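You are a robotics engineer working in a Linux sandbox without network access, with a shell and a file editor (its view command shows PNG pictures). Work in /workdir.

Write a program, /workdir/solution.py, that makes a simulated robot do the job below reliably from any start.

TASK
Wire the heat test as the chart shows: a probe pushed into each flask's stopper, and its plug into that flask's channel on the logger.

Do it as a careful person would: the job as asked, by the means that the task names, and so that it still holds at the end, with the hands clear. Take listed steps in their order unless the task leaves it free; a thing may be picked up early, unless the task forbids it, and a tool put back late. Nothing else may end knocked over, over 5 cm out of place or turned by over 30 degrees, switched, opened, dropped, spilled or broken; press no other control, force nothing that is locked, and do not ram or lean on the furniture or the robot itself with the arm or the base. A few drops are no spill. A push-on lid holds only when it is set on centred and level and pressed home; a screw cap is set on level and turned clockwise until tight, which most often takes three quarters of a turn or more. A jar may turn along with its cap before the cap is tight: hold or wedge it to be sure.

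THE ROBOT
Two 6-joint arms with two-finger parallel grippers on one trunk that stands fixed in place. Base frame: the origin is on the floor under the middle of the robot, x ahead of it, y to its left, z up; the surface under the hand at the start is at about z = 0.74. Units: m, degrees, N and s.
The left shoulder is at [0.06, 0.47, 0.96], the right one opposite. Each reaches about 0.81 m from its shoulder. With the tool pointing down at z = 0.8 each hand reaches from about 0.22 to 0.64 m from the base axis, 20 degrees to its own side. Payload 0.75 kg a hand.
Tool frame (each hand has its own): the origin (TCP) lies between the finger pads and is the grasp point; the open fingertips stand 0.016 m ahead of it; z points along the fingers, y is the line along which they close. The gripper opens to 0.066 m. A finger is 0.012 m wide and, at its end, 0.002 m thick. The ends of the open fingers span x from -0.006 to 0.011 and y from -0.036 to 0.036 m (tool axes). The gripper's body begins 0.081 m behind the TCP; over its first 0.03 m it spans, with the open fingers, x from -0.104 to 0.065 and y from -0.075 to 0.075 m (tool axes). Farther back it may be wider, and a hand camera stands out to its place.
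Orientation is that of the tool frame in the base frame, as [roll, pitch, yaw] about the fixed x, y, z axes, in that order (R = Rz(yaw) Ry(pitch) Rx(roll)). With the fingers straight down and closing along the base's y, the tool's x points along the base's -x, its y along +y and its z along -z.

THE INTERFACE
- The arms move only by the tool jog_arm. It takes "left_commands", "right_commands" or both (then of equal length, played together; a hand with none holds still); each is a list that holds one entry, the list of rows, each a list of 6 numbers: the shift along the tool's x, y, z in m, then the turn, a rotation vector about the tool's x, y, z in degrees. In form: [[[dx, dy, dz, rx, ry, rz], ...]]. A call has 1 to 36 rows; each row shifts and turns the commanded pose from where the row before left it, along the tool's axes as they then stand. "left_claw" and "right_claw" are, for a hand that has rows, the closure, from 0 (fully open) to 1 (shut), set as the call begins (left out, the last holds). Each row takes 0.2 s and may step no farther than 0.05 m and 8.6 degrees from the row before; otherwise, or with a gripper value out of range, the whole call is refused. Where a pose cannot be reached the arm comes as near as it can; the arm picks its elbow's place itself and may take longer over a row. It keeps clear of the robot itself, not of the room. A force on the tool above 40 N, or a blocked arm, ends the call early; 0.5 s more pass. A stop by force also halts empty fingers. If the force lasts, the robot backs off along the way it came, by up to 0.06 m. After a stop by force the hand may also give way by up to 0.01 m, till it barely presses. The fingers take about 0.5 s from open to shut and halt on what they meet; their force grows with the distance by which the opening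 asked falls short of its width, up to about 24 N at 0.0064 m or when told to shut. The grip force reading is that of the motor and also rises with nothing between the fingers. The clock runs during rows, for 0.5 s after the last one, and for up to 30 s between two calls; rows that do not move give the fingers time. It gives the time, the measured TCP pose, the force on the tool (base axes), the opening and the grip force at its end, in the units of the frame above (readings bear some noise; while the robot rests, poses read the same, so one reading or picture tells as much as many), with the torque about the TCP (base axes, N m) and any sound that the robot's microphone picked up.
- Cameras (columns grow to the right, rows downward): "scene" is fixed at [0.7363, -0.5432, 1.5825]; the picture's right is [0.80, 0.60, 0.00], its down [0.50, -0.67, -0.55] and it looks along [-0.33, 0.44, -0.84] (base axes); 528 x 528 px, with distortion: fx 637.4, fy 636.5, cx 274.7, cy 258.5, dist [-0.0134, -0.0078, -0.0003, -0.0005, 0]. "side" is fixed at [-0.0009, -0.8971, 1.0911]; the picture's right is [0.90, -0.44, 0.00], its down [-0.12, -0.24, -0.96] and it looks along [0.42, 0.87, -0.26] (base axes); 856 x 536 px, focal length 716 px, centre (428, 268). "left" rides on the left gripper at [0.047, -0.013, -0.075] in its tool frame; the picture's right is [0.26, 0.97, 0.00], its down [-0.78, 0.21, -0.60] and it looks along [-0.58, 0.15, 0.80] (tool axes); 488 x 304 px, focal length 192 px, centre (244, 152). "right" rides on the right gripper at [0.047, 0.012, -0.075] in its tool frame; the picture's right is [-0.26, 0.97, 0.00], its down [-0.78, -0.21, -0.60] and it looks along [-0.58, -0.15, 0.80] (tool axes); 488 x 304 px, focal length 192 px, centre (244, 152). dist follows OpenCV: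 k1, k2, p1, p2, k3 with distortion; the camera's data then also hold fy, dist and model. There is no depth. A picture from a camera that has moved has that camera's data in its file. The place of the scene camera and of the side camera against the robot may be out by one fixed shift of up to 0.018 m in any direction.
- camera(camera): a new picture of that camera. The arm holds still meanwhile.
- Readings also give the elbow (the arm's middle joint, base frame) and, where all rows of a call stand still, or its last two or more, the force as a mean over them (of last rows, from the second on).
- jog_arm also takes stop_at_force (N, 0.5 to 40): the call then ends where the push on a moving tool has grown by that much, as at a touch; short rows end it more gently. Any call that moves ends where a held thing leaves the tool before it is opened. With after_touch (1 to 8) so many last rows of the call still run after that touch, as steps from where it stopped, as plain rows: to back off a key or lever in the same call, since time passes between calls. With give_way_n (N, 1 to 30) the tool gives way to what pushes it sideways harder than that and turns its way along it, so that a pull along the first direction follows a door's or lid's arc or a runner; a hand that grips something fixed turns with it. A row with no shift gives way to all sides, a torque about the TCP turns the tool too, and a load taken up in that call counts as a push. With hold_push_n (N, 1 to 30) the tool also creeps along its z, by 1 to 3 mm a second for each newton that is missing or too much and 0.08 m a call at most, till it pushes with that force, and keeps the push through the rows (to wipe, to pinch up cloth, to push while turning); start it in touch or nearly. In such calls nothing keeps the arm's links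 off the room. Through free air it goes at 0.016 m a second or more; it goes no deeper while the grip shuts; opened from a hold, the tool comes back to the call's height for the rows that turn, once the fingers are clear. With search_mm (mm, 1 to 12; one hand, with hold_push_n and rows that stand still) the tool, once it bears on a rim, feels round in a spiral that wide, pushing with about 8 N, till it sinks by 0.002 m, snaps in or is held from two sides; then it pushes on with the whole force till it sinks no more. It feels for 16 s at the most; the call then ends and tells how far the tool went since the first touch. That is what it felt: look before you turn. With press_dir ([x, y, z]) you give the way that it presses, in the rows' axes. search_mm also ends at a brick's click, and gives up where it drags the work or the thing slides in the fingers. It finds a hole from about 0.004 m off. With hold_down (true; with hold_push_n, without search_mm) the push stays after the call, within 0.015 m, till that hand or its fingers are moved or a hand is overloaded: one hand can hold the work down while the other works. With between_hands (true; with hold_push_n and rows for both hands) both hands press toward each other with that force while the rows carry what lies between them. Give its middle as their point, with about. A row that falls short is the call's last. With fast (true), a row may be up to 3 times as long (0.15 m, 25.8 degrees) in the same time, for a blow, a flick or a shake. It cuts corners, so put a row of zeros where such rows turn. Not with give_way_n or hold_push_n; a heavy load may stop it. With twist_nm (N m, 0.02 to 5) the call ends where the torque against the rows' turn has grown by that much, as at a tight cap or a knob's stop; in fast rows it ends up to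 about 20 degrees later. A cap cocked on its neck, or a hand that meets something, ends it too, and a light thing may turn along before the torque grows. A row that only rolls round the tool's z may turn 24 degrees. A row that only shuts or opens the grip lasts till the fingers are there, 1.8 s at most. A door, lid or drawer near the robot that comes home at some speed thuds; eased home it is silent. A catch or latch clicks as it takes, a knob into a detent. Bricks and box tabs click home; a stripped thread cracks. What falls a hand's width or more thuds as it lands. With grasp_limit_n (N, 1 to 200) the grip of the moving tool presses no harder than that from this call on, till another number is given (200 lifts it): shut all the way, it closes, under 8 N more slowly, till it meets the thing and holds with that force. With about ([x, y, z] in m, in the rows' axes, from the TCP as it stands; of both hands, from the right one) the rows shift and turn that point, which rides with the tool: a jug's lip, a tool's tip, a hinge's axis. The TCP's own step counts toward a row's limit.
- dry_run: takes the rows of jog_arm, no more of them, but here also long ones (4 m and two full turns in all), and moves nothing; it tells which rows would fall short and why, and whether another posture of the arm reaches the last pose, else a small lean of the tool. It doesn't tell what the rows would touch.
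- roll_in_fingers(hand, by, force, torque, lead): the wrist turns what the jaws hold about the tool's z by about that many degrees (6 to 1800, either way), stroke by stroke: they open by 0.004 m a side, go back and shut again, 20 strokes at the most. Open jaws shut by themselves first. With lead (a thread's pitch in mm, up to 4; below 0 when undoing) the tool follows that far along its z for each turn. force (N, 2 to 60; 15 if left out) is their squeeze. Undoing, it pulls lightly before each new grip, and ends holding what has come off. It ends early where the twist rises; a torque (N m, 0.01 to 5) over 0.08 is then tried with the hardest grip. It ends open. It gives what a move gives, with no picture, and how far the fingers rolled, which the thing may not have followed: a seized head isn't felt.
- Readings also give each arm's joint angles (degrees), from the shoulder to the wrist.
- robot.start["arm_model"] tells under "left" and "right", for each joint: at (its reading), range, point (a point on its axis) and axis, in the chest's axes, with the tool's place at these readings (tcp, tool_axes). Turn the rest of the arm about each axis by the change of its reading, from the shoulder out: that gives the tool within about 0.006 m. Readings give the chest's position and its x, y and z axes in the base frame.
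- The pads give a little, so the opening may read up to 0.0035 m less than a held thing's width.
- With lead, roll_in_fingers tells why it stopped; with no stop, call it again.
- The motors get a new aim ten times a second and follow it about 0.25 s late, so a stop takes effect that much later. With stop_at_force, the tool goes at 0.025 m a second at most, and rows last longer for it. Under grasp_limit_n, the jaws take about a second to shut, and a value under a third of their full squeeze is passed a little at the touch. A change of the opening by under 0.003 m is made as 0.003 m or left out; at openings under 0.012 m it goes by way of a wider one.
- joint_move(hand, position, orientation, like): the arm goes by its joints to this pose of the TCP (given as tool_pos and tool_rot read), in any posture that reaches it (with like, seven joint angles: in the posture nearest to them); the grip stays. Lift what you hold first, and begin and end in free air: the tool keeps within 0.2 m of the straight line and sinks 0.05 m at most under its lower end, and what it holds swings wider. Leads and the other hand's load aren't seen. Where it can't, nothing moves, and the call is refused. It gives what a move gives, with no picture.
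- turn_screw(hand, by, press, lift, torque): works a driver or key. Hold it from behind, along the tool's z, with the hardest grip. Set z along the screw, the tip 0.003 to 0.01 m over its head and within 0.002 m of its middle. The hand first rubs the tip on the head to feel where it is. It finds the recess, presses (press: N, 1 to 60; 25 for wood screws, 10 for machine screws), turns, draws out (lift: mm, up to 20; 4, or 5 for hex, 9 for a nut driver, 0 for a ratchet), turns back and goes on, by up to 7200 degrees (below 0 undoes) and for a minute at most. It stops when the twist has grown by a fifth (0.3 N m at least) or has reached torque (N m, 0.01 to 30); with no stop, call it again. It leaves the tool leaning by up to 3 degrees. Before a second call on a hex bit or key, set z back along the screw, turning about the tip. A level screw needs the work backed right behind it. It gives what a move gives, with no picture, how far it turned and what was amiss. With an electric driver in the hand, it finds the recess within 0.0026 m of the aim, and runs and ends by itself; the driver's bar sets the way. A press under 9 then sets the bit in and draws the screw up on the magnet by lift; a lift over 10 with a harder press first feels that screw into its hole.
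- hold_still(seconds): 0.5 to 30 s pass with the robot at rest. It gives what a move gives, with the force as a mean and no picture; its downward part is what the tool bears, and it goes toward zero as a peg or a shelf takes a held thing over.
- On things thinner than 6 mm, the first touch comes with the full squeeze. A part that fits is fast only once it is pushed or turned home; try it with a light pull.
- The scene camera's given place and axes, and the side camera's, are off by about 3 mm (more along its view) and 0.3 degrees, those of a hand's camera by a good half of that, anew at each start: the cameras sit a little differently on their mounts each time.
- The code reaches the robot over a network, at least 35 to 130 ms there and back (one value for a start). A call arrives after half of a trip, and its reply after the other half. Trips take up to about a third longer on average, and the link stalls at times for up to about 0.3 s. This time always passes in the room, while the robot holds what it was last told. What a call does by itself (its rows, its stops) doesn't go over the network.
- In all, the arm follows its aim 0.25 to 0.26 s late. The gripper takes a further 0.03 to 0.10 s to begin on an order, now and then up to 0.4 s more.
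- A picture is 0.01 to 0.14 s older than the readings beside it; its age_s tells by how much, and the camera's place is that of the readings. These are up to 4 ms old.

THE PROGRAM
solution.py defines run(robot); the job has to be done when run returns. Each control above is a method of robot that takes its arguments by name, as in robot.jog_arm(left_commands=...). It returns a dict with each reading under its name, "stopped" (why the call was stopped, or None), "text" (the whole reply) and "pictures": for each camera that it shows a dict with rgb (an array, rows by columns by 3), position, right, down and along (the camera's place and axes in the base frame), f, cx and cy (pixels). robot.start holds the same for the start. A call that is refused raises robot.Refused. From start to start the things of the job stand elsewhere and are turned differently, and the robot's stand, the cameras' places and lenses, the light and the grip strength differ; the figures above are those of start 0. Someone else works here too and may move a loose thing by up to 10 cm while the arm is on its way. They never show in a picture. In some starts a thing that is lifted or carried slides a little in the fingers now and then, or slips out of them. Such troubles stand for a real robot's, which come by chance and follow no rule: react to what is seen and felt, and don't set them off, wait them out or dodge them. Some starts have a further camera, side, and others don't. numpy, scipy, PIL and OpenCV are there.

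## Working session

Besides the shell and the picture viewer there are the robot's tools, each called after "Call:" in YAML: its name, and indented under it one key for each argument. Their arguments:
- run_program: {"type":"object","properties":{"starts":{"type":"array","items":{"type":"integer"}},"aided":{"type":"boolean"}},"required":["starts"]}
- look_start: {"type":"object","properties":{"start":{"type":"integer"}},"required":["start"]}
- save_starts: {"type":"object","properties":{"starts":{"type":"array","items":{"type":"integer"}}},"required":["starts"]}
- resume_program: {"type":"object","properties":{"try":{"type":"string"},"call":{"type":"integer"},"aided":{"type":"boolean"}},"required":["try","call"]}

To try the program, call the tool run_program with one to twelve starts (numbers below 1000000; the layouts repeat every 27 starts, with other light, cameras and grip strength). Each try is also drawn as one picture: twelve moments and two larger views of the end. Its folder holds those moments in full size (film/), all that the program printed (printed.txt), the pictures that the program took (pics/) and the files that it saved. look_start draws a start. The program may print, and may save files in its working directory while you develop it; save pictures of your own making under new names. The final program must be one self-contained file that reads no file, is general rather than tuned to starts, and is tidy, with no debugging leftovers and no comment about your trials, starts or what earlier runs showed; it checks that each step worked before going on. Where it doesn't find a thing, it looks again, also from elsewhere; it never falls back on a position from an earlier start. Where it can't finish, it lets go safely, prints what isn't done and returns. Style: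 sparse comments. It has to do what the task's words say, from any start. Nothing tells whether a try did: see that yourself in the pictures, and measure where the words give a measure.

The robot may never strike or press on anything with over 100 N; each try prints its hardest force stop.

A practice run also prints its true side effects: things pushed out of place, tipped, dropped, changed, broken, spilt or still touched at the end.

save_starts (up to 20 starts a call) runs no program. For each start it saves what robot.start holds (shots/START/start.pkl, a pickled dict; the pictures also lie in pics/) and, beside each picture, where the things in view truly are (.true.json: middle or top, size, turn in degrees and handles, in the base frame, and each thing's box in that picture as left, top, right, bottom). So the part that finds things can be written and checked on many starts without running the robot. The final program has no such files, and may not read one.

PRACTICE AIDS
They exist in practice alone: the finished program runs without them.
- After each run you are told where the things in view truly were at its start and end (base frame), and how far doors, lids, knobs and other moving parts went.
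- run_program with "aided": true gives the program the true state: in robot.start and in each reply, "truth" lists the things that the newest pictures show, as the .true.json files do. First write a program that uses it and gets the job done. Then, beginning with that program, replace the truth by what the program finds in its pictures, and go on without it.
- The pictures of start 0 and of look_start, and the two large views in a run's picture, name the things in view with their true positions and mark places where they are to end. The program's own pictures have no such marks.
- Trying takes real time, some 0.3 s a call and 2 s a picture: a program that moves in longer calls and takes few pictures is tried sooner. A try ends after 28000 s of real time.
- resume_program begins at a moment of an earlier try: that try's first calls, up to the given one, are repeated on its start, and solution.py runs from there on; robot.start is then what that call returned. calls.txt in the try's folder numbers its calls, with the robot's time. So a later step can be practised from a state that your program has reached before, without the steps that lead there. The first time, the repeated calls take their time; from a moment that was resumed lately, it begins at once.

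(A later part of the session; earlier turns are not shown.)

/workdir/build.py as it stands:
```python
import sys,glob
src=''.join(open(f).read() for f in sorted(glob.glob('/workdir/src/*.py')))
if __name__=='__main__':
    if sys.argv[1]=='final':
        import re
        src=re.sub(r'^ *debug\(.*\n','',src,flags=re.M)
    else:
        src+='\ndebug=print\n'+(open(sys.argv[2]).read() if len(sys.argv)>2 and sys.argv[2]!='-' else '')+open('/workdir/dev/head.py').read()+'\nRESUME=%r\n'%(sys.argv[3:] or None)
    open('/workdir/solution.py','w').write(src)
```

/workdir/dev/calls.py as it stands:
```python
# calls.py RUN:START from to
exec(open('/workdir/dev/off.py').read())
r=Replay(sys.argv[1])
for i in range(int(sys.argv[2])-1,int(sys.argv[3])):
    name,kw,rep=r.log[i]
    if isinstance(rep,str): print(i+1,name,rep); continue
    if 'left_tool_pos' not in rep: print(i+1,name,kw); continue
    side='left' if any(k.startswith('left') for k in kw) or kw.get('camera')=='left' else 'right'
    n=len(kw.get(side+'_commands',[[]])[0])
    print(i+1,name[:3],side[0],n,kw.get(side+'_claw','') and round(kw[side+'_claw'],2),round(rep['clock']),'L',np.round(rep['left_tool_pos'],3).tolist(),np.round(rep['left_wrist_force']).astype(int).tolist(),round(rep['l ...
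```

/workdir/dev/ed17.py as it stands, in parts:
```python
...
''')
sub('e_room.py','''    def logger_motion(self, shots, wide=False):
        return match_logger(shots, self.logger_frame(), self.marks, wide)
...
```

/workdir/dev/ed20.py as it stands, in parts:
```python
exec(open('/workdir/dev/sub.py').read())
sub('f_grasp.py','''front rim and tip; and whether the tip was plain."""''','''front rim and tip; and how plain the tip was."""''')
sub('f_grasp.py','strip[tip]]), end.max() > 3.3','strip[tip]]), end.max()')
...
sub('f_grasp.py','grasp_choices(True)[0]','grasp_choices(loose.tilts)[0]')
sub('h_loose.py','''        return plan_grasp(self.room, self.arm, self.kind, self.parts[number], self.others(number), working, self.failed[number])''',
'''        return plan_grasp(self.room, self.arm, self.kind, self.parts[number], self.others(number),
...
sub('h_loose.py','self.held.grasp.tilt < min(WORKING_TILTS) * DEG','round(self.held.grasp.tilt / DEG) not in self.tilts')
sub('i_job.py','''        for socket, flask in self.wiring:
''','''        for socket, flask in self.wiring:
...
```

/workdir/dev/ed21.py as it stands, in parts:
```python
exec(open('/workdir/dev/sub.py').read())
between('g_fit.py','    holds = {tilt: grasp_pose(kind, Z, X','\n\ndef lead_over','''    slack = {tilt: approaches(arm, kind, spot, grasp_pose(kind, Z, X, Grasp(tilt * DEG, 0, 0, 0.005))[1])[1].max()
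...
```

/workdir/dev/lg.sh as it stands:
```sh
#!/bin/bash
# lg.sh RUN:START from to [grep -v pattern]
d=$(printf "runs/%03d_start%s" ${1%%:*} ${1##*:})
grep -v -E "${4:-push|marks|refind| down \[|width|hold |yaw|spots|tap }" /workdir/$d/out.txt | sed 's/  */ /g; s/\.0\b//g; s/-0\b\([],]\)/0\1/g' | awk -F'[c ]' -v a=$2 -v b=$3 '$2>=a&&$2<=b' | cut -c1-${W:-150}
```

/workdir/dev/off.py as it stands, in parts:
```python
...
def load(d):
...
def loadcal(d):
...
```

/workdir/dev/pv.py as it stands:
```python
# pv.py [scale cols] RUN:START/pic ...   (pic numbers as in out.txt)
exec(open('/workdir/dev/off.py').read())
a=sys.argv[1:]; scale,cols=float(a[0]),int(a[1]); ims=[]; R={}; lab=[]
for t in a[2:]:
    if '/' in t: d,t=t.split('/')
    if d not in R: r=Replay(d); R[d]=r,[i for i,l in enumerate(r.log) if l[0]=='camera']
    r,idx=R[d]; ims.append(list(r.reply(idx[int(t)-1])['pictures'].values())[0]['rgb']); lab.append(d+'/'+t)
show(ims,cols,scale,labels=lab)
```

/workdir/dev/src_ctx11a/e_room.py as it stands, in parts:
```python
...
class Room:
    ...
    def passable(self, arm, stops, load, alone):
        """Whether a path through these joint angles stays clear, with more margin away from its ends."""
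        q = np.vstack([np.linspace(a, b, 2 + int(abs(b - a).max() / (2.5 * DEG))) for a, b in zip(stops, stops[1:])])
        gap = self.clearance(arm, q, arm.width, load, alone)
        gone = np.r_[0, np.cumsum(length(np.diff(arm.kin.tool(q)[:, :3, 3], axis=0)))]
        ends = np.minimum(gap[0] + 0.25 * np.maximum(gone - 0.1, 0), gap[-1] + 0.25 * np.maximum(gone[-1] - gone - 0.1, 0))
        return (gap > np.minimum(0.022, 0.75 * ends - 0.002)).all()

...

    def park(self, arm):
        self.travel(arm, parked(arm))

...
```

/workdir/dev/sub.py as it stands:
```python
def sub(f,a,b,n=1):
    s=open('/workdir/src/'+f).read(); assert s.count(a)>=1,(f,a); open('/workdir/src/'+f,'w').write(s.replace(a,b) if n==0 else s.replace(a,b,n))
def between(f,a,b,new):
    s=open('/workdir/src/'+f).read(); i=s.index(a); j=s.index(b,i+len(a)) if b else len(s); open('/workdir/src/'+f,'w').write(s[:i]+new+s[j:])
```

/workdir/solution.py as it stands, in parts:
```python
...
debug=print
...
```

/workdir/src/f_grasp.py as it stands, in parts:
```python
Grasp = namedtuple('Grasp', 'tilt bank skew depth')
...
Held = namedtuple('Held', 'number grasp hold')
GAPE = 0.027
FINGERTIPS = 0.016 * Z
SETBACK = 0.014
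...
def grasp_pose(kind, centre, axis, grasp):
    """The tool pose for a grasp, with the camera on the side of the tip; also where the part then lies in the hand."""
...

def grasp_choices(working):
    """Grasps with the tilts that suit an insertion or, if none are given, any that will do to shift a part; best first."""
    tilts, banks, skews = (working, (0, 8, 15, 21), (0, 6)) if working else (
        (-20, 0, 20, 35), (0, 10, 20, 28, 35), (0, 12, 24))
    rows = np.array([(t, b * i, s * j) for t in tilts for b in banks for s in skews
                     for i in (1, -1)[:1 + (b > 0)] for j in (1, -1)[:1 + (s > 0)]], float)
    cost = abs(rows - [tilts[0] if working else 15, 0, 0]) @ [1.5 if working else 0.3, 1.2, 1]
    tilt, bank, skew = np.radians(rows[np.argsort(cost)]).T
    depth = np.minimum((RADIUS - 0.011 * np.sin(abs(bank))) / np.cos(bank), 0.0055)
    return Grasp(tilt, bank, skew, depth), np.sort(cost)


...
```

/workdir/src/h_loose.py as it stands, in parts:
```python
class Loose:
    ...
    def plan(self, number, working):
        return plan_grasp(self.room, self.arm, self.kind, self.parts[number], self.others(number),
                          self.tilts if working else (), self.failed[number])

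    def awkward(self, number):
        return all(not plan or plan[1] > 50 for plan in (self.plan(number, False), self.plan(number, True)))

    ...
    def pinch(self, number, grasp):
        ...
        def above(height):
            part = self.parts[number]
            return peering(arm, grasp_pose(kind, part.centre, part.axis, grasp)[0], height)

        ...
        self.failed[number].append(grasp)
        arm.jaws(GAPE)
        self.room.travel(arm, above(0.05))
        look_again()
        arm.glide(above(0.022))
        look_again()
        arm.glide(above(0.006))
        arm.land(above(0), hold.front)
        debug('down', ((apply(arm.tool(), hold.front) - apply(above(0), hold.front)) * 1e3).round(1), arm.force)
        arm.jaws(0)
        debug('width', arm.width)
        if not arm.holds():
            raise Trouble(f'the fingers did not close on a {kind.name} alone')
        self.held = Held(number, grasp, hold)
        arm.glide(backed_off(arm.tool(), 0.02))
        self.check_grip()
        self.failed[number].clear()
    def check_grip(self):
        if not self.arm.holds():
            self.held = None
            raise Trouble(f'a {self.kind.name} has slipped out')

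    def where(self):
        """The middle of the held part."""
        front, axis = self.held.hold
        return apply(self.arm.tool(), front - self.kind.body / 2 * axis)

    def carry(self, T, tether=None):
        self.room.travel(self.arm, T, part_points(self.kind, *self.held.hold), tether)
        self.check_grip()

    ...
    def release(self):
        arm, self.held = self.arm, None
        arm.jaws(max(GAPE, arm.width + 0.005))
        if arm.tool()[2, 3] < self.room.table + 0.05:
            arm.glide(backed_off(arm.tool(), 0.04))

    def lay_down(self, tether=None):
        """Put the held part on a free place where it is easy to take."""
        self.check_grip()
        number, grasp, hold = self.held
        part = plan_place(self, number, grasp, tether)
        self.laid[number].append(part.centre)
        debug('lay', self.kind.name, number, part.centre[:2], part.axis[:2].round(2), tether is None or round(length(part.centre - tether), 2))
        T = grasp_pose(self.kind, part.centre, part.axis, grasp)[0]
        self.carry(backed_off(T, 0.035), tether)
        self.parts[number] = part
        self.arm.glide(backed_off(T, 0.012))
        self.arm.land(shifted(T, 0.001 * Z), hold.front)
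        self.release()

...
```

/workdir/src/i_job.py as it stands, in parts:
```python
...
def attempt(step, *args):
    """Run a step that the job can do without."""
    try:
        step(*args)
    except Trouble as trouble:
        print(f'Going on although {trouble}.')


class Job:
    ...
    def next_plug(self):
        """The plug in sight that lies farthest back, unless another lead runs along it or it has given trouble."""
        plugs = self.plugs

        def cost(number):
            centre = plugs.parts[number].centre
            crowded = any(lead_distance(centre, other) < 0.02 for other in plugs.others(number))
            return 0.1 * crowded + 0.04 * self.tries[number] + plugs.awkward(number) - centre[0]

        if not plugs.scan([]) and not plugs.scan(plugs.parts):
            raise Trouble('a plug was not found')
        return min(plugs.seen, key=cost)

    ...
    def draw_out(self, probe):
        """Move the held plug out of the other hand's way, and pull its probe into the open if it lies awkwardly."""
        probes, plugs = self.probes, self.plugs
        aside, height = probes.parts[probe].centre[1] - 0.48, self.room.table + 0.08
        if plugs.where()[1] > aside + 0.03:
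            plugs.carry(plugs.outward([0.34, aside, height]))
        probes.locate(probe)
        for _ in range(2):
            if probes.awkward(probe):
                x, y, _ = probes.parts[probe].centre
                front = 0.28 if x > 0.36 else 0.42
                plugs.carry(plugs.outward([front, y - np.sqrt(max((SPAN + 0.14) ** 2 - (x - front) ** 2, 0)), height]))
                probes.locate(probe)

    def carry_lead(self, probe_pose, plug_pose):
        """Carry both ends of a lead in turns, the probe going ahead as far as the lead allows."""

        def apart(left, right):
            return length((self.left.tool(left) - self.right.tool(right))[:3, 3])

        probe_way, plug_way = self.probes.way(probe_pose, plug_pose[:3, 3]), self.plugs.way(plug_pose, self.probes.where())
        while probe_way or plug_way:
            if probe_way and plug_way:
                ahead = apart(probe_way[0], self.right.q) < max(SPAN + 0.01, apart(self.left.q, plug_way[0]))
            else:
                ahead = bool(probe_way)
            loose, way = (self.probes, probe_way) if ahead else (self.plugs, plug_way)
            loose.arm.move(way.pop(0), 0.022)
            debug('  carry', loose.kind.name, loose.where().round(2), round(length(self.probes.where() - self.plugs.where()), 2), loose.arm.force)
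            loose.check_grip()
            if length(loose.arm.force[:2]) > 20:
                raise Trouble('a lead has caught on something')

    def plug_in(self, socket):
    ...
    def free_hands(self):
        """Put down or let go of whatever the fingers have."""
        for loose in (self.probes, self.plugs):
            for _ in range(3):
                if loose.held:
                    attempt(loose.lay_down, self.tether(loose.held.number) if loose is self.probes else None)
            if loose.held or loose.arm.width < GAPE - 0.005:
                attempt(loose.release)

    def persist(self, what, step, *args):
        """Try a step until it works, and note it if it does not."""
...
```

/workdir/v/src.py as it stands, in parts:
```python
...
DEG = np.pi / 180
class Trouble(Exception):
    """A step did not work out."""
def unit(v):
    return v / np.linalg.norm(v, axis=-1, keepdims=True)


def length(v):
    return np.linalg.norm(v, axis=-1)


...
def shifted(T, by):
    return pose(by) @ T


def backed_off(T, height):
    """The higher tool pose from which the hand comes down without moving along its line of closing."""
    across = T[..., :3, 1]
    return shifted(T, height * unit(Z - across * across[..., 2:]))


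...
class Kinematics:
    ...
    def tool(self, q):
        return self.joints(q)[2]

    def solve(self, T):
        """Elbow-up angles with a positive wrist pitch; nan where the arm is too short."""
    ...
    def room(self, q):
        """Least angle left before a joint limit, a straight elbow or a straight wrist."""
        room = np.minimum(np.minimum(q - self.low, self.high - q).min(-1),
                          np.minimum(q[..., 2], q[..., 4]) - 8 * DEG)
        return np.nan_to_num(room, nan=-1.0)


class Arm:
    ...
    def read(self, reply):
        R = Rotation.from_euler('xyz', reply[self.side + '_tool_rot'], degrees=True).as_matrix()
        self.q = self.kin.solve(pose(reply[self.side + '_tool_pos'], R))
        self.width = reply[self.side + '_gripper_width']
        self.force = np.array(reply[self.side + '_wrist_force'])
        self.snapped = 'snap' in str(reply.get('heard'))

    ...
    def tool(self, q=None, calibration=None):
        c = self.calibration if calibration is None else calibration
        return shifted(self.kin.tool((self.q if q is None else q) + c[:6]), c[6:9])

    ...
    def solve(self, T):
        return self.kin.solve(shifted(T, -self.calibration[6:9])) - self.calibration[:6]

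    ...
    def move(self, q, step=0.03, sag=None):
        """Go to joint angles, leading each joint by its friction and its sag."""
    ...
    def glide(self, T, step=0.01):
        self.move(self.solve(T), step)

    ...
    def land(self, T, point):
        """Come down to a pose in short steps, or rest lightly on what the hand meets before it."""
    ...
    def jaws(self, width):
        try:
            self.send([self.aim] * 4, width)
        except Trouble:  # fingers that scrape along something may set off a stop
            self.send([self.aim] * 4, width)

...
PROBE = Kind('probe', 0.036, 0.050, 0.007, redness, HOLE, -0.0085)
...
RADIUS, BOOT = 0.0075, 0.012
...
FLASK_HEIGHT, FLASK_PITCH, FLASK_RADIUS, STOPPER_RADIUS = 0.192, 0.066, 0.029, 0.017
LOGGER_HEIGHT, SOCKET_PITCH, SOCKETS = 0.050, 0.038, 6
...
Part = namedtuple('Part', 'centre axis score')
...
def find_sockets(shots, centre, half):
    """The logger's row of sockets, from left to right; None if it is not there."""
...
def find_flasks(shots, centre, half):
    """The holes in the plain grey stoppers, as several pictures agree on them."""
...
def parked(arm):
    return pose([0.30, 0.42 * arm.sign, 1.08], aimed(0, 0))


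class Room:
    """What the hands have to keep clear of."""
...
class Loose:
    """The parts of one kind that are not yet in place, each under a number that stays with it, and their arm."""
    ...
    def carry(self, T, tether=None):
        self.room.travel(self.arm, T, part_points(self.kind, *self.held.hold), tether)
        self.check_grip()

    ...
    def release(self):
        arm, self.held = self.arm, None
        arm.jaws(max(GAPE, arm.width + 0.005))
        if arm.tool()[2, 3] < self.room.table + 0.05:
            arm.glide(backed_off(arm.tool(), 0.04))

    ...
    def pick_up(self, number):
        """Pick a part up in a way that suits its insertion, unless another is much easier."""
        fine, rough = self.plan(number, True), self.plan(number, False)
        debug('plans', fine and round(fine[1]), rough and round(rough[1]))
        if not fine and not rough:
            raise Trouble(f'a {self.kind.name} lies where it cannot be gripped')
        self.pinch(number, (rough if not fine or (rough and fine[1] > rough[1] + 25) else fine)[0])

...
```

```bash
cd /workdir; W=150 dev/lg.sh 41:182 1040 1410 "push|carry|pin |refind|chamfer|down|width|logger 0|scan|plans|hold \[" | head -120; W=150 dev/lg.sh 41:155 700 1316 "push|carry|pin |refind|chamfer|down|width|logger 0|scan|plans|hold \[" | grep -A25 "yaw -[2-5]" | head -40
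```

```text
[c1050 p233] tap [ 2.4 -1.2 -0.2] [ 1.6 -2.9 5.8]
[c1050 p233] aim [-3.7 -0.7 0. ] at [-1.2 -1.9 -0.2]
[c1064 p233] tap [ 0.5 0.1 -0.4] [ 8.2 -8.3 7.6]
[c1064 p233] aim [-3.6 0.2 0. ] at [-3.1 0.3 -0.4]
[c1076 p233] tap [ 0.6 -0.2 -0.1] [-0.4 -0.2 4.6]
[c1076 p233] aim [-1.1 0.5 0. ] at [-0.6 0.3 -0.1]
[c1088 p233] tap [ 0.2 -0.1 -0.4] [ 2.2 -3.2 5.2]
[c1088 p233] aim [-4. -1.1 0. ] at [-3.8 -1.3 -0.4]
[c1097 p236] marks [[-37, 0.25], [0.75, 0.25], [31.25, -3.5]] 0.2
[c1097 p236] tip moved 2.7 False True
[c1097 p236] spots [[-7.3, -5], [-0.4, -0.9], [-0.6, -0.6]]
[c1103 p236] tap [-0.7 -0.8 -8.8] [ 7.9 -11.1 0.8]
[c1112 p239] marks [[-37, 0.25], [0.75, 0.25], [56, 0]] 1.2
[c1112 p239] tip moved 2.7 False True
[c1112 p239] spots [[-8.8, -4.7], [5.4, -7.1], [0, -0.7]]
[c1118 p239] tap [ -1.5 -1.5 -12.7] [ 9.6 -11.1 0.6]
[c1127 p242] marks [[-37, 0.75], [0.75, 0.75], [56.25, 0.25]] 1.1
[c1127 p242] tip moved 2.9 False True
[c1127 p242] spots [[1.1, -8.9], [-1.1, -0.5], [-1.3, -2.4]]
[c1134 p242] tap [ 0.3 -0. -9.7] [ 8.5 -10.1 1.2]
[c1143 p245] marks [[-37, 0.25], [0.75, 0.25], [33.75, -2.5]] 0.9
[c1143 p245] tip moved 2.7 False True
[c1143 p245] spots [[-8.3, -4.6], [3.3, -2], [-6.3, -5.5]]
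[c1148 p245] tap [ -0.7 -1.3 -11.3] [ 6.7 -8.1 -1.3]
[c1150 p245] Trying again with the probe for socket 4: a probe did not find its opening.
[c1150 p245] lay probe 0 [0.34 0.2 ] [0. 1.] 0.53
[c1166 p247] == grasp probe 0 [0.3406 0.1995] [0.01 1. ] [38. 0. 0.]
[c1178 p250] marks [[-35.5, -0.75], [1.5, -0.75], [48, -0.25]] 9.8
[c1178 p250] yaw -30 slack [11.] gap [0.0087]
[c1186 p253] marks [[-36.5, 0.25], [0.5, 0.25], [49.5, -0.25]] 7
[c1186 p253] tip moved 0.3 True True
[c1186 p253] spots [[-0.2, -0.6], [-0.3, -0.3], [0, -0.6]]
[c1194 p253] tap [ 1.5 0.1 -3.7] [ 6.9 -6.5 6.8]
[c1197 p254] mouth [ 5.6 -1.4 -3.7] shift 0.3
[c1207 p254] tap [ 1.5 0.1 -0.4] [ 7.5 -9.6 4.5]
[c1207 p254] aim [-2.3 -0.5 0. ] at [-0.9 -0.4 -0.4]
[c1222 p254] tap [ 0.5 -0.2 -0.2] [ 10.3 -10.2 4. ]
[c1222 p254] aim [-3. -0.3 0. ] at [-2.5 -0.5 -0.2]
[c1232 p254] tap [ 0.6 0.2 -0. ] [ 2.5 -4. 6.6]
[c1232 p254] aim [-2.5 0.9 0. ] at [-2. 1. -0.]
[c1243 p254] tap [ 2.3 0.2 -0.8] [ 6. -7.4 9.3]
[c1243 p254] aim [-2.7 -1.8 0. ] at [-0.4 -1.7 -0.8]
[c1257 p254] tap [ 1. -3.8 -0.9] [ 5.1 -5.2 2.3]
[c1257 p254] aim [-3.6 -1.2 0. ] at [-2.6 -5.1 -0.9]
[c1269 p254] tap [ 0.4 0. -0.7] [ 4.1 -4.2 1.8]
[c1269 p254] aim [-3.9 -0.8 0. ] at [-3.5 -0.8 -0.7]
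[c1278 p257] marks [[-36.75, 1], [0.75, 1], [55.75, -0.25]] 2.6
[c1278 p257] tip moved 3.4 False True
[c1278 p257] spots [[-0.5, -0.5], [-0.4, 0], [0, -7.9]]
[c1285 p260] marks [[-36, 1.5], [1.75, 1.5], [59.75, -0.75]] 2.9
[c1285 p260] tip moved 2.7 False False
[c1285 p260] spots [[0, -7.8], [-0.2, -0.4], [-0.3, -0.9]]
[c1292 p263] marks [[-36, 1], [2.25, 1], [62.5, 0.25]] 3.5
[c1292 p263] tip moved 0.9 False False
[c1292 p263] spots [[1.8, -8], [-0.2, -0.4], [-0.9, -7.7]]
[c1299 p266] marks [[-36, 1], [2.5, 1], [64, 0]] 1.7
[c1299 p266] tip moved 0.1 False False
[c1299 p266] spots [[-0.7, -0.9], [-0.1, -0.3], [-0.4, -0.7]]
[c1299 p266] Trying again with the probe for socket 4: a probe did not find its opening.
[c1299 p266] lay probe 0 [0.4 0.22] [0. 1.] 0.52
[c1317 p270] == grasp probe 0 [0.3982 0.2193] [0.37 0.93] [38. 0. 0.]
[c1329 p273] marks [[-35.5, -0.5], [1.75, -0.5], [49, 0]] 7.9
[c1329 p273] yaw -30 slack [13.] gap [0.0089]
[c1337 p276] marks [[-36.5, 0.25], [0.75, 0.25], [49.5, -0.5]] 5.7
[c1337 p276] tip moved 0.3 True True
[c1337 p276] spots [[-0.3, -0.8], [-0.2, -0.2], [-0.5, -0.7]]
[c1349 p276] tap [-0.2 -0.3 -3.5] [-3.8 3.4 1.3]
[c1352 p277] mouth [ 3.6 1.3 -3.5] shift 0
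[c1360 p277] tap [-0.3 0.1 -8.5] [ 1.5 -1.6 1.8]
[c1360 p277] aim [-2.3 -0.5 0. ] at [-2.7 -0.4 -8.5]
[c1381 p278] seat True 1
[c1381 p278] tilts plug [43, 46, 40]
[c1381 p278] tilts probe [43, 46, 40]
[c1384 p279] over 184 1
[c1386 p280] over 14 1
[c1388 p281] over 14 1
[c1388 p281] lead over hole [-11. 9. 12.]
[c1398 p282] over 0 1
[c922 p192] yaw -30 slack [11.] gap [0.0098]
[c930 p195] marks [[-36.75, 0.25], [1, 0.25], [50, -0.25]] 11.4
[c930 p195] tip moved 0.5 True True
[c930 p195] spots [[0.6, 0.7], [-0.2, 1.3], [-0.1, 0.7]]
[c945 p195] tap [ 0.8 -0.2 -3.2] [-2. 1.3 2. ]
[c948 p196] mouth [ 3.7 0.4 -3.2] shift 0
[c957 p196] tap [-0.2 1. -8.9] [ 2.9 -2.5 1.6]
[c957 p196] aim [-1.9 -0.2 0. ] at [-2.1 0.8 -8.9]
[c975 p197] seat True 1
[c975 p197] tilts plug [43, 46, 40]
[c975 p197] tilts probe [43, 46, 40]
[c978 p198] over 0 1
[c993 p205] == grasp plug 4 [ 0.4106 -0.2813] [-0.47 -0.88] [43. 0. 0.]
[c1004 p208] marks [[-31.75, -0.25], [0.5, -0.25], [12.25, 0]] 6.9
[c1004 p208] yaw -20 slack [28.] gap [0.0112]
[c1008 p209] Trying again with the plug for socket 6: the right arm was stopped (stopped in row 4 (right hand): the force on the tool passed its limit
[c1008 p209] lay plug 4 [ 0.34 -0.26] [ 0. -1.] True
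[c1051 p226] == grasp plug 4 [ 0.3267 -0.2646] [ 0.1 -1. ] [43. 0. 0.]
[c1054 p227] Trying again with the plug for socket 6: a plug is not where it was.
[c1107 p253] Trying again with the plug for socket 6: a plug lies where it cannot be gripped.
[c1143 p271] Trying again with the plug for socket 6: a plug lies where it cannot be gripped.
[c1163 p281] == grasp plug 4 [ 0.3278 -0.2687] [ 0.06 -1. ] [43. 0. 0.]
[c1174 p284] marks [[-35.75, 0.25], [-5.25, 0.25], [6, 0]] 10.8
[c1174 p284] yaw -20 slack [25.] gap [0.0068]
[c1178 p285] Trying again with the plug for socket 6: the right arm was stopped (stopped in row 4 (right hand): the arm was blocked; the commanded pos
[c1178 p285] lay plug 4 [ 0.32 -0.18] [ 0. -1.] True
[c1211 p296] == grasp plug 4 [ 0.3146 -0.1765] [-0.26 -0.97] [43. 0. 0.]
[c1214 p297] Trying again with the plug for socket 6: a plug is not where it was.
[c1243 p311] == grasp plug 4 [ 0.3143 -0.1776] [-0.25 -0.97] [43. 0. 0.]
[c1260 p314] marks [[-34.75, -0.5], [-3, -0.5], [8.5, 0]] 7.1
[c1260 p314] yaw -20 slack [28.] gap [0.0081]
[c1272 p319] Trying again with the plug for socket 6: the right arm was stopped (stopped in row 4 (right hand): the force on the tool passed its limit
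[c1272 p319] lay plug 4 [ 0.38 -0.2 ] [ 0.26 -0.97] True
[c1290 p322] == grasp plug 4 [ 0.3644 -0.1965] [-0.93 -0.36] [40. 0. 6.]
[c1303 p325] marks [[-31.25, 0], [-0.5, 0], [11, 0]] 10
[c1303 p325] yaw -15 slack [25.] gap [0.0108]
[c1307 p326] Trying again with the plug for socket 6: the right arm was stopped (stopped in row 4 (right hand): the force on the tool passed its limit
[c1307 p326] lay plug 4 [ 0.36 -0.34] [ 0. -1.] True
[c1316 p326] Not done: the plug for socket 6.
```

```bash
cd /workdir; python3 dev/calls.py 41:155 1003 1010 | cut -c1-200; python3 dev/calls.py 41:155 1175 1179 | cut -c1-260; grep -h "was stopped" runs/041_start155/out.txt | cut -c1-420 | tail -5; python3 dev/pv.py 1 3 41:155/208 209 210 285 319 326
```

```text
1003 jog r 3  1410 L [0.282, 0.426, 1.083] [2, -1, 0] 65.7 R [0.412, -0.273, 0.812] [6, 5, -3] 12.6  
1004 camera {'camera': 'right'}
1005 jog r 11  1413 L [0.282, 0.426, 1.083] [1, 0, 0] 65.7 R [0.356, -0.45, 0.83] [12, 23, -7] 12.7  
1006 jog l 11  1416 L [0.462, 0.186, 0.956] [-5, 5, -1] 65.7 R [0.354, -0.452, 0.83] [11, 20, -6] 12.7  
1007 camera {'camera': 'left'}
1008 jog r 9  1419 L [0.464, 0.186, 0.956] [1, 0, 0] 65.7 R [0.363, -0.452, 0.832] [0, 4, -1] 12.7  stopped in row 4 (right hand): the force on the tool passed its limit at 40 N (the readings are from
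1009 jog r 11  1426 L [0.463, 0.186, 0.956] [1, -1, 0] 65.7 R [0.342, -0.261, 0.791] [-4, -5, 2] 12.7  
1010 jog r 3  1427 L [0.463, 0.186, 0.956] [0, 0, 1] 65.7 R [0.337, -0.254, 0.766] [-2, -2, -1] 12.7  
1175 jog r 13  1834 L [0.465, 0.184, 0.964] [1, -1, 0] 65.7 R [0.353, -0.458, 0.836] [10, 22, -8] 12.7  
1176 jog l 1  1835 L [0.467, 0.183, 0.966] [-1, 2, -2] 65.7 R [0.353, -0.458, 0.836] [10, 22, -6] 12.7  
1177 camera {'camera': 'left'}
1178 jog r 9  1839 L [0.467, 0.183, 0.968] [-3, 2, -1] 65.7 R [0.362, -0.456, 0.839] [1, 7, -1] 12.6  stopped in row 4 (right hand): the arm was blocked; the commanded pose is now the measured one
1179 jog r 16  1846 L [0.468, 0.183, 0.969] [-3, 2, -1] 65.7 R [0.324, -0.185, 0.784] [-3, -5, 2] 12.6  
[c643 p148] Trying again with the plug for socket 3: the left arm was stopped (stopped in row 6 (left hand): the force on the tool passed its limit at 43 N (the readings are from after the stop); the commanded pose is now the measured one).
[c1008 p209] Trying again with the plug for socket 6: the right arm was stopped (stopped in row 4 (right hand): the force on the tool passed its limit at 40 N (the readings are from after the stop); the commanded pose is now the measured one).
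[c1178 p285] Trying again with the plug for socket 6: the right arm was stopped (stopped in row 4 (right hand): the arm was blocked; the commanded pose is now the measured one).
[c1272 p319] Trying again with the plug for socket 6: the right arm was stopped (stopped in row 4 (right hand): the force on the tool passed its limit at 40 N (the readings are from after the stop); the commanded pose is now the measured one).
[c1307 p326] Trying again with the plug for socket 6: the right arm was stopped (stopped in row 4 (right hand): the force on the tool passed its limit at 40 N (the readings are from after the stop); the commanded pose is now the measured one).
```

View /workdir/v/a.png

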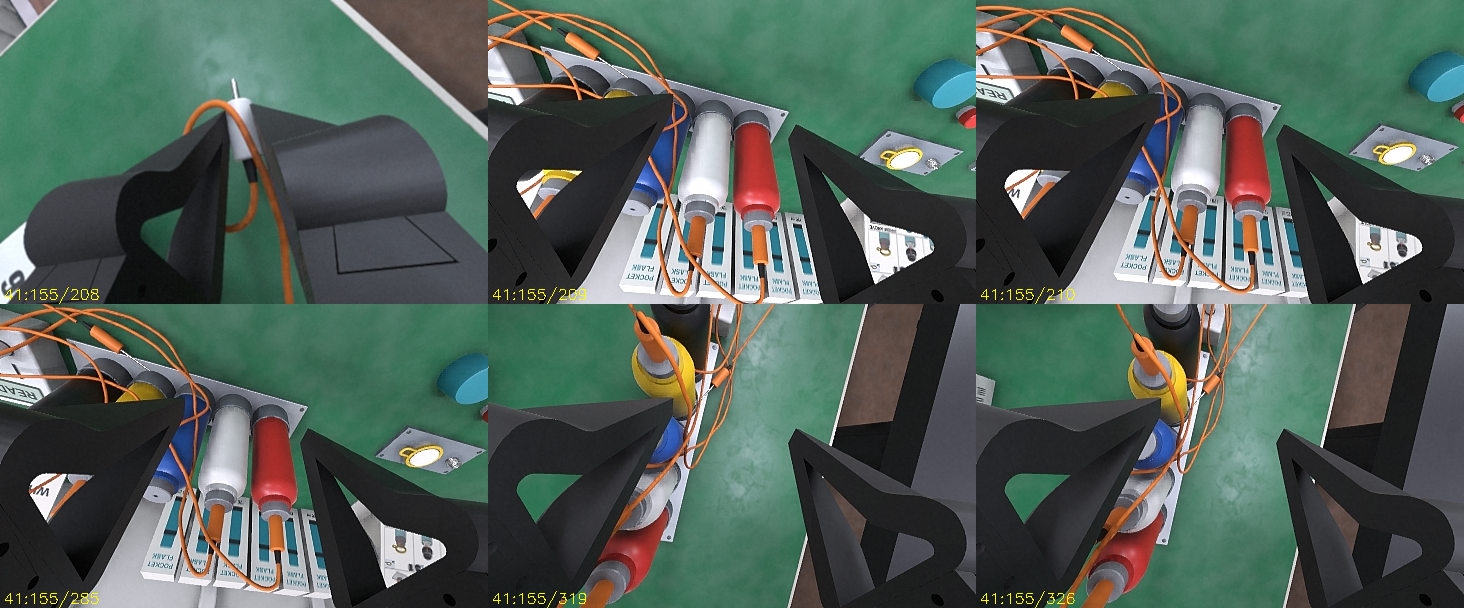

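```bash
cd /workdir; cat > dev/t66.py <<'EOF'
import glob,pickle,numpy as np
F=[]
for d in sorted(glob.glob('runs/040_*')+glob.glob('runs/036_*')+glob.glob('runs/035_*')):
    start,log=pickle.load(open(d+'/rec.pkl','rb'))
    for i,(n,kw,r) in enumerate(log):
        if n!='jog_arm' or isinstance(r,str): continue
        s='left' if 'left_commands' in kw else 'right'
        if len(kw[s+'_commands'][0])>=6 and 0.011<r[s+'_gripper_width']<0.0156:
            F.append((np.hypot(*r[s+'_wrist_force'][:2]),d[5:],i+1,s))
f=np.array([x[0] for x in F]); print(len(f),np.percentile(f,[50,90,99,99.9]).round(1))
print([(round(x[0]),)+x[1:] for x in F if x[0]>16])
EOF
python3 dev/t66.py
```

```text
438 [ 2.5  7.7 10.2 11.6]
[]
```

```bash
cd /workdir; cat > dev/ed22.py <<'EOF'
exec(open('/workdir/dev/sub.py').read())
sub('f_grasp.py','GAPE = 0.027\n','GAPE, NARROW = 0.027, 0.019\n')
sub('f_grasp.py','''def grasp_choices(''','''def grasp_depth(bank, gape):
    """How far past a part's axis the fingertips get before the lower one meets the table."""
    return np.minimum((RADIUS - (gape / 2 - 0.0025) * np.sin(abs(bank))) / np.cos(bank), 0.0055)


def grasp_choices(''')
sub('f_grasp.py','''    depth = np.minimum((RADIUS - 0.011 * np.sin(abs(bank))) / np.cos(bank), 0.0055)
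    return Grasp(tilt, bank, skew, depth), np.sort(cost)''','''    return Grasp(tilt, bank, skew, grasp_depth(bank, GAPE)), np.sort(cost)''')
sub('h_loose.py','''        debug('down', ''','''        if abs(grasp.bank) > 10 * DEG:
            grasp = grasp._replace(depth=grasp_depth(grasp.bank, NARROW))
            hold = grasp_pose(kind, Z, X, grasp)[1]
            arm.jaws(NARROW)
            arm.glide(above(0), 0.004)
            arm.land(above(0), hold.front)
        debug('down', ''')
sub('h_loose.py','''    def where(self):''','''    def check_lead(self):
        self.check_grip()
        if length(self.arm.force[:2]) > 20:
            raise Trouble('a lead has caught on something')

    def where(self):''')
sub('h_loose.py','''*self.held.hold), tether)
        self.check_grip()''','''*self.held.hold), tether)
        self.check_lead()''')
sub('i_job.py','''            loose.check_grip()
            if length(loose.arm.force[:2]) > 20:
                raise Trouble('a lead has caught on something')
''','''            loose.check_lead()
''')
between('h_loose.py','        arm, self.held = self.arm, None\n','\n    def lay_down','''        self.held = None
        self.arm.jaws(max(GAPE, self.arm.width + 0.005))
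        self.room.rise(self.arm)
''')
sub('e_room.py','''    def park(self, arm):''','''    def rise(self, arm):
        """Lift low fingers straight up, out of any loop of lead that they have dipped into."""
        height = arm.tool()[2, 3] - self.table
        for goal in (0.15, 0.11, 0.06):
            q = arm.solve(backed_off(arm.tool(), goal - height))
            if height < goal - 0.02 and arm.kin.room(q) > 0 and (goal < 0.1 or self.passable(arm, [arm.q, q], None, False)):
                return arm.move(q, 0.015)

    def park(self, arm):''')
sub('i_job.py','''                attempt(loose.release)
''','''                attempt(loose.release)
            attempt(self.room.rise, loose.arm)
''')
sub('i_job.py','''            return 0.1 * crowded + 0.04 * self.tries[number] + plugs.awkward(number) - centre[0]''',
'''            back = self.probes.parts[self.partner[number]].centre[0] + 0.08 if number in self.partner else centre[0]
            return 0.1 * crowded + 0.04 * self.tries[number] + plugs.awkward(number) - back''')
sub('i_job.py','''"""The plug in sight that lies farthest back, unless''','''"""The plug in sight whose lead lies farthest back, unless''')
sub('i_job.py','''            if probes.awkward(probe):
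                x, y, _ = probes.parts[probe].centre
''','''            x, y, _ = probes.parts[probe].centre
            stays_near = length(([x, y - 0.06] - self.left.kin.shoulder[:2])) < 0.62
            if probes.awkward(probe) and (stays_near or not probes.plan(probe, False)):
''')
sub('i_job.py','length(([x, y - 0.06] - self.left.kin.shoulder[:2]))','length([x, y - 0.06] - self.left.kin.shoulder[:2])')
EOF
python3 dev/ed22.py; python3 build.py dev; grep -n "del self.parts" -B6 -A3 src/h_loose.py; sed -n '/def pinch/,/def check_grip/p' src/h_loose.py
```

```text
213-
214-    def insert(self, fitting, index, tether):
215-        """Put the held part into an opening; True if it went home."""
216-        fitting.enter(tether)
217-        home = fitting.seat()
218-        self.room.standing.append((self.kind, index))
219:        del self.parts[self.held.number]
220-        self.held = None
221-        return home
    def pinch(self, number, grasp):
        """Come down on a part, looking again on the way, shut the fingers on it and lift it a little."""
        arm, kind = self.arm, self.kind

        def above(height):
            part = self.parts[number]
            return peering(arm, grasp_pose(kind, part.centre, part.axis, grasp)[0], height)

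        def look_again():
            old = self.parts[number]
            near = [part for part in self.find(arm.shoot(), old.centre, 0.012) if part.axis @ old.axis > 0.95]
            debug('refind', near and (((near[0].centre - old.centre) * 1e3).round(1), round(np.cross(old.axis, near[0].axis)[2] / DEG, 1), round(near[0].score, 1)))
            if near:
                self.parts[number] = near[0]
            elif length(old.centre - self.missed) > 0.006:
                self.missed = old.centre
                raise Trouble(f'a {kind.name} is not where it was')

        debug('== grasp', kind.name, number, self.parts[number].centre[:2], self.parts[number].axis[:2].round(2), (np.array(grasp[:3]) / DEG).round())
        hold = grasp_pose(kind, Z, X, grasp)[1]
        self.failed[number].append(grasp)
        arm.jaws(GAPE)
        self.room.travel(arm, above(0.05))
        look_again()
        arm.glide(above(0.022))
        look_again()
        arm.glide(above(0.006))
        arm.land(above(0), hold.front)
        if abs(grasp.bank) > 10 * DEG:
            grasp = grasp._replace(depth=grasp_depth(grasp.bank, NARROW))
            hold = grasp_pose(kind, Z, X, grasp)[1]
            arm.jaws(NARROW)
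            arm.glide(above(0), 0.004)
            arm.land(above(0), hold.front)
        debug('down', ((apply(arm.tool(), hold.front) - apply(above(0), hold.front)) * 1e3).round(1), arm.force)
        arm.jaws(0)
        debug('width', arm.width)
        if not arm.holds():
            raise Trouble(f'the fingers did not close on a {kind.name} alone')
        self.held = Held(number, grasp, hold)
        arm.glide(backed_off(arm.tool(), 0.02))
        self.check_grip()
        self.failed[number].clear()

    def check_grip(self):
```

```bash
cd /workdir; cat dev/t40.py; cat > dev/t67.py <<'EOF'
exec(open('/workdir/dev/off.py').read())
r,arms,shots=loadcal('41:155'); arm=arms[0]; room=Room(arms); room.table=0.7433
room.sockets=find_sockets(shots[:26], np.array([0.52, -0.08, room.table + LOGGER_HEIGHT]), (0.17, 0.42))
room.holes=sorted(find_flasks(shots[:26], np.array([0.54, 0.22, room.table + FLASK_HEIGHT]), (0.16, 0.36)),key=lambda h:h[1])
arm.lens=shots[0]
for a in arms: a.q=a.solve(parked(a))
def move(q,step=0,sag=None): arm.q=q; print('  move',arm.tool()[:3,3].round(3))
arm.move=move; arm.jaws=lambda w:setattr(arm,'width',0.013 if w==0 else w); arm.shoot=lambda:None
arm.force=np.zeros(3)
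L=Loose(room,PROBE,arm)
for c,a in (((0.538,0.095),(0.05,1)),((0.511,-0.028),(0.54,0.84)),((0.22,0.42),(0,1)),((0.35,0.3),(0,1))):
    L.parts={0:Part(np.r_[c,room.table+RADIUS],unit(np.r_[a,0.]),1)}; L.find=lambda *a:[L.parts[0]]; arm.q=arm.solve(parked(arm))
    print(L.awkward(0)); L.pick_up(0); print(L.held.grasp); L.carry(shifted(arm.tool(),0.0*Z)); print('release'); L.release(); print('again'); room.rise(arm)
EOF
python3 dev/t67.py | grep -v "refind\|socket row\|holes"
```

```text
exec(open('/workdir/dev/off.py').read())
for d in sys.argv[1:]:
    r=Replay(d); job=Job(r); t=time.time()
    try:
        job.survey(); print(d,'holes',len(job.room.holes),np.round(length(np.diff(job.room.holes,axis=0)),4),round(time.time()-t))
        job.wire()
    except End as e: print('end',e)
True
plans None 51
== grasp probe 0 [0.538 0.095] [0.05 1.  ] [ 0. 28.  0.]
  move [0.504 0.095 0.804]
  move [0.519 0.094 0.781]
  move [0.528 0.093 0.768]
  move [0.532 0.093 0.765]
  move [0.532 0.093 0.763]
  move [0.533 0.093 0.761]
down [ 0.  0. -0.] [0. 0. 0.]
width 0.013
  move [0.523 0.094 0.778]
Grasp(tilt=np.float64(0.0), bank=np.float64(0.4886921905584123), skew=np.float64(0.0), depth=np.float64(0.004772309358537442))
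  move [0.523 0.094 0.778]
release
  move [0.469 0.096 0.88 ]
again
True
plans None 56
== grasp probe 0 [ 0.511 -0.028] [0.54 0.84] [ 0. 28.  0.]
  move [ 0.481 -0.011  0.804]
  move [ 0.494 -0.02   0.781]
  move [ 0.502 -0.024  0.768]
  move [ 0.505 -0.026  0.765]
  move [ 0.505 -0.026  0.763]
  move [ 0.505 -0.027  0.761]
down [-0.  0.  0.] [0. 0. 0.]
width 0.013
  move [ 0.498 -0.022  0.778]
Grasp(tilt=np.float64(0.0), bank=np.float64(0.4886921905584123), skew=np.float64(0.0), depth=np.float64(0.004772309358537442))
  move [ 0.498 -0.022  0.778]
release
  move [0.452 0.007 0.88 ]
again
False
plans None 38
== grasp probe 0 [0.22 0.42] [0. 1.] [ 20. -20.   0.]
  move [0.237 0.42  0.811]
  move [0.23  0.42  0.784]
  move [0.226 0.42  0.768]
  move [0.224 0.42  0.765]
  move [0.224 0.42  0.763]
  move [0.224 0.42  0.761]
down [ 0. -0.  0.] [0. 0. 0.]
width 0.013
  move [0.23 0.42 0.78]
Grasp(tilt=np.float64(0.3490658503988659), bank=np.float64(-0.3490658503988659), skew=np.float64(0.0), depth=np.float64(0.0054335416537059245))
  move [0.23 0.42 0.78]
release
  move [0.269 0.42  0.886]
again
False
plans 4 7
== grasp probe 0 [0.35 0.3 ] [0. 1.] [43.  0.  0.]
  move [0.345 0.296 0.81 ]
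  move [0.348 0.296 0.782]
  move [0.349 0.296 0.766]
  move [0.35  0.296 0.763]
  move [0.35  0.296 0.761]
down [-0.  0.  1.] [0. 0. 0.]
width 0.013
  move [0.35  0.296 0.781]
Grasp(tilt=np.float64(0.7504915783575618), bank=np.float64(0.0), skew=np.float64(0.0), depth=np.float64(0.0055))
  move [0.35  0.296 0.781]
release
  move [0.35  0.296 0.893]
again
```

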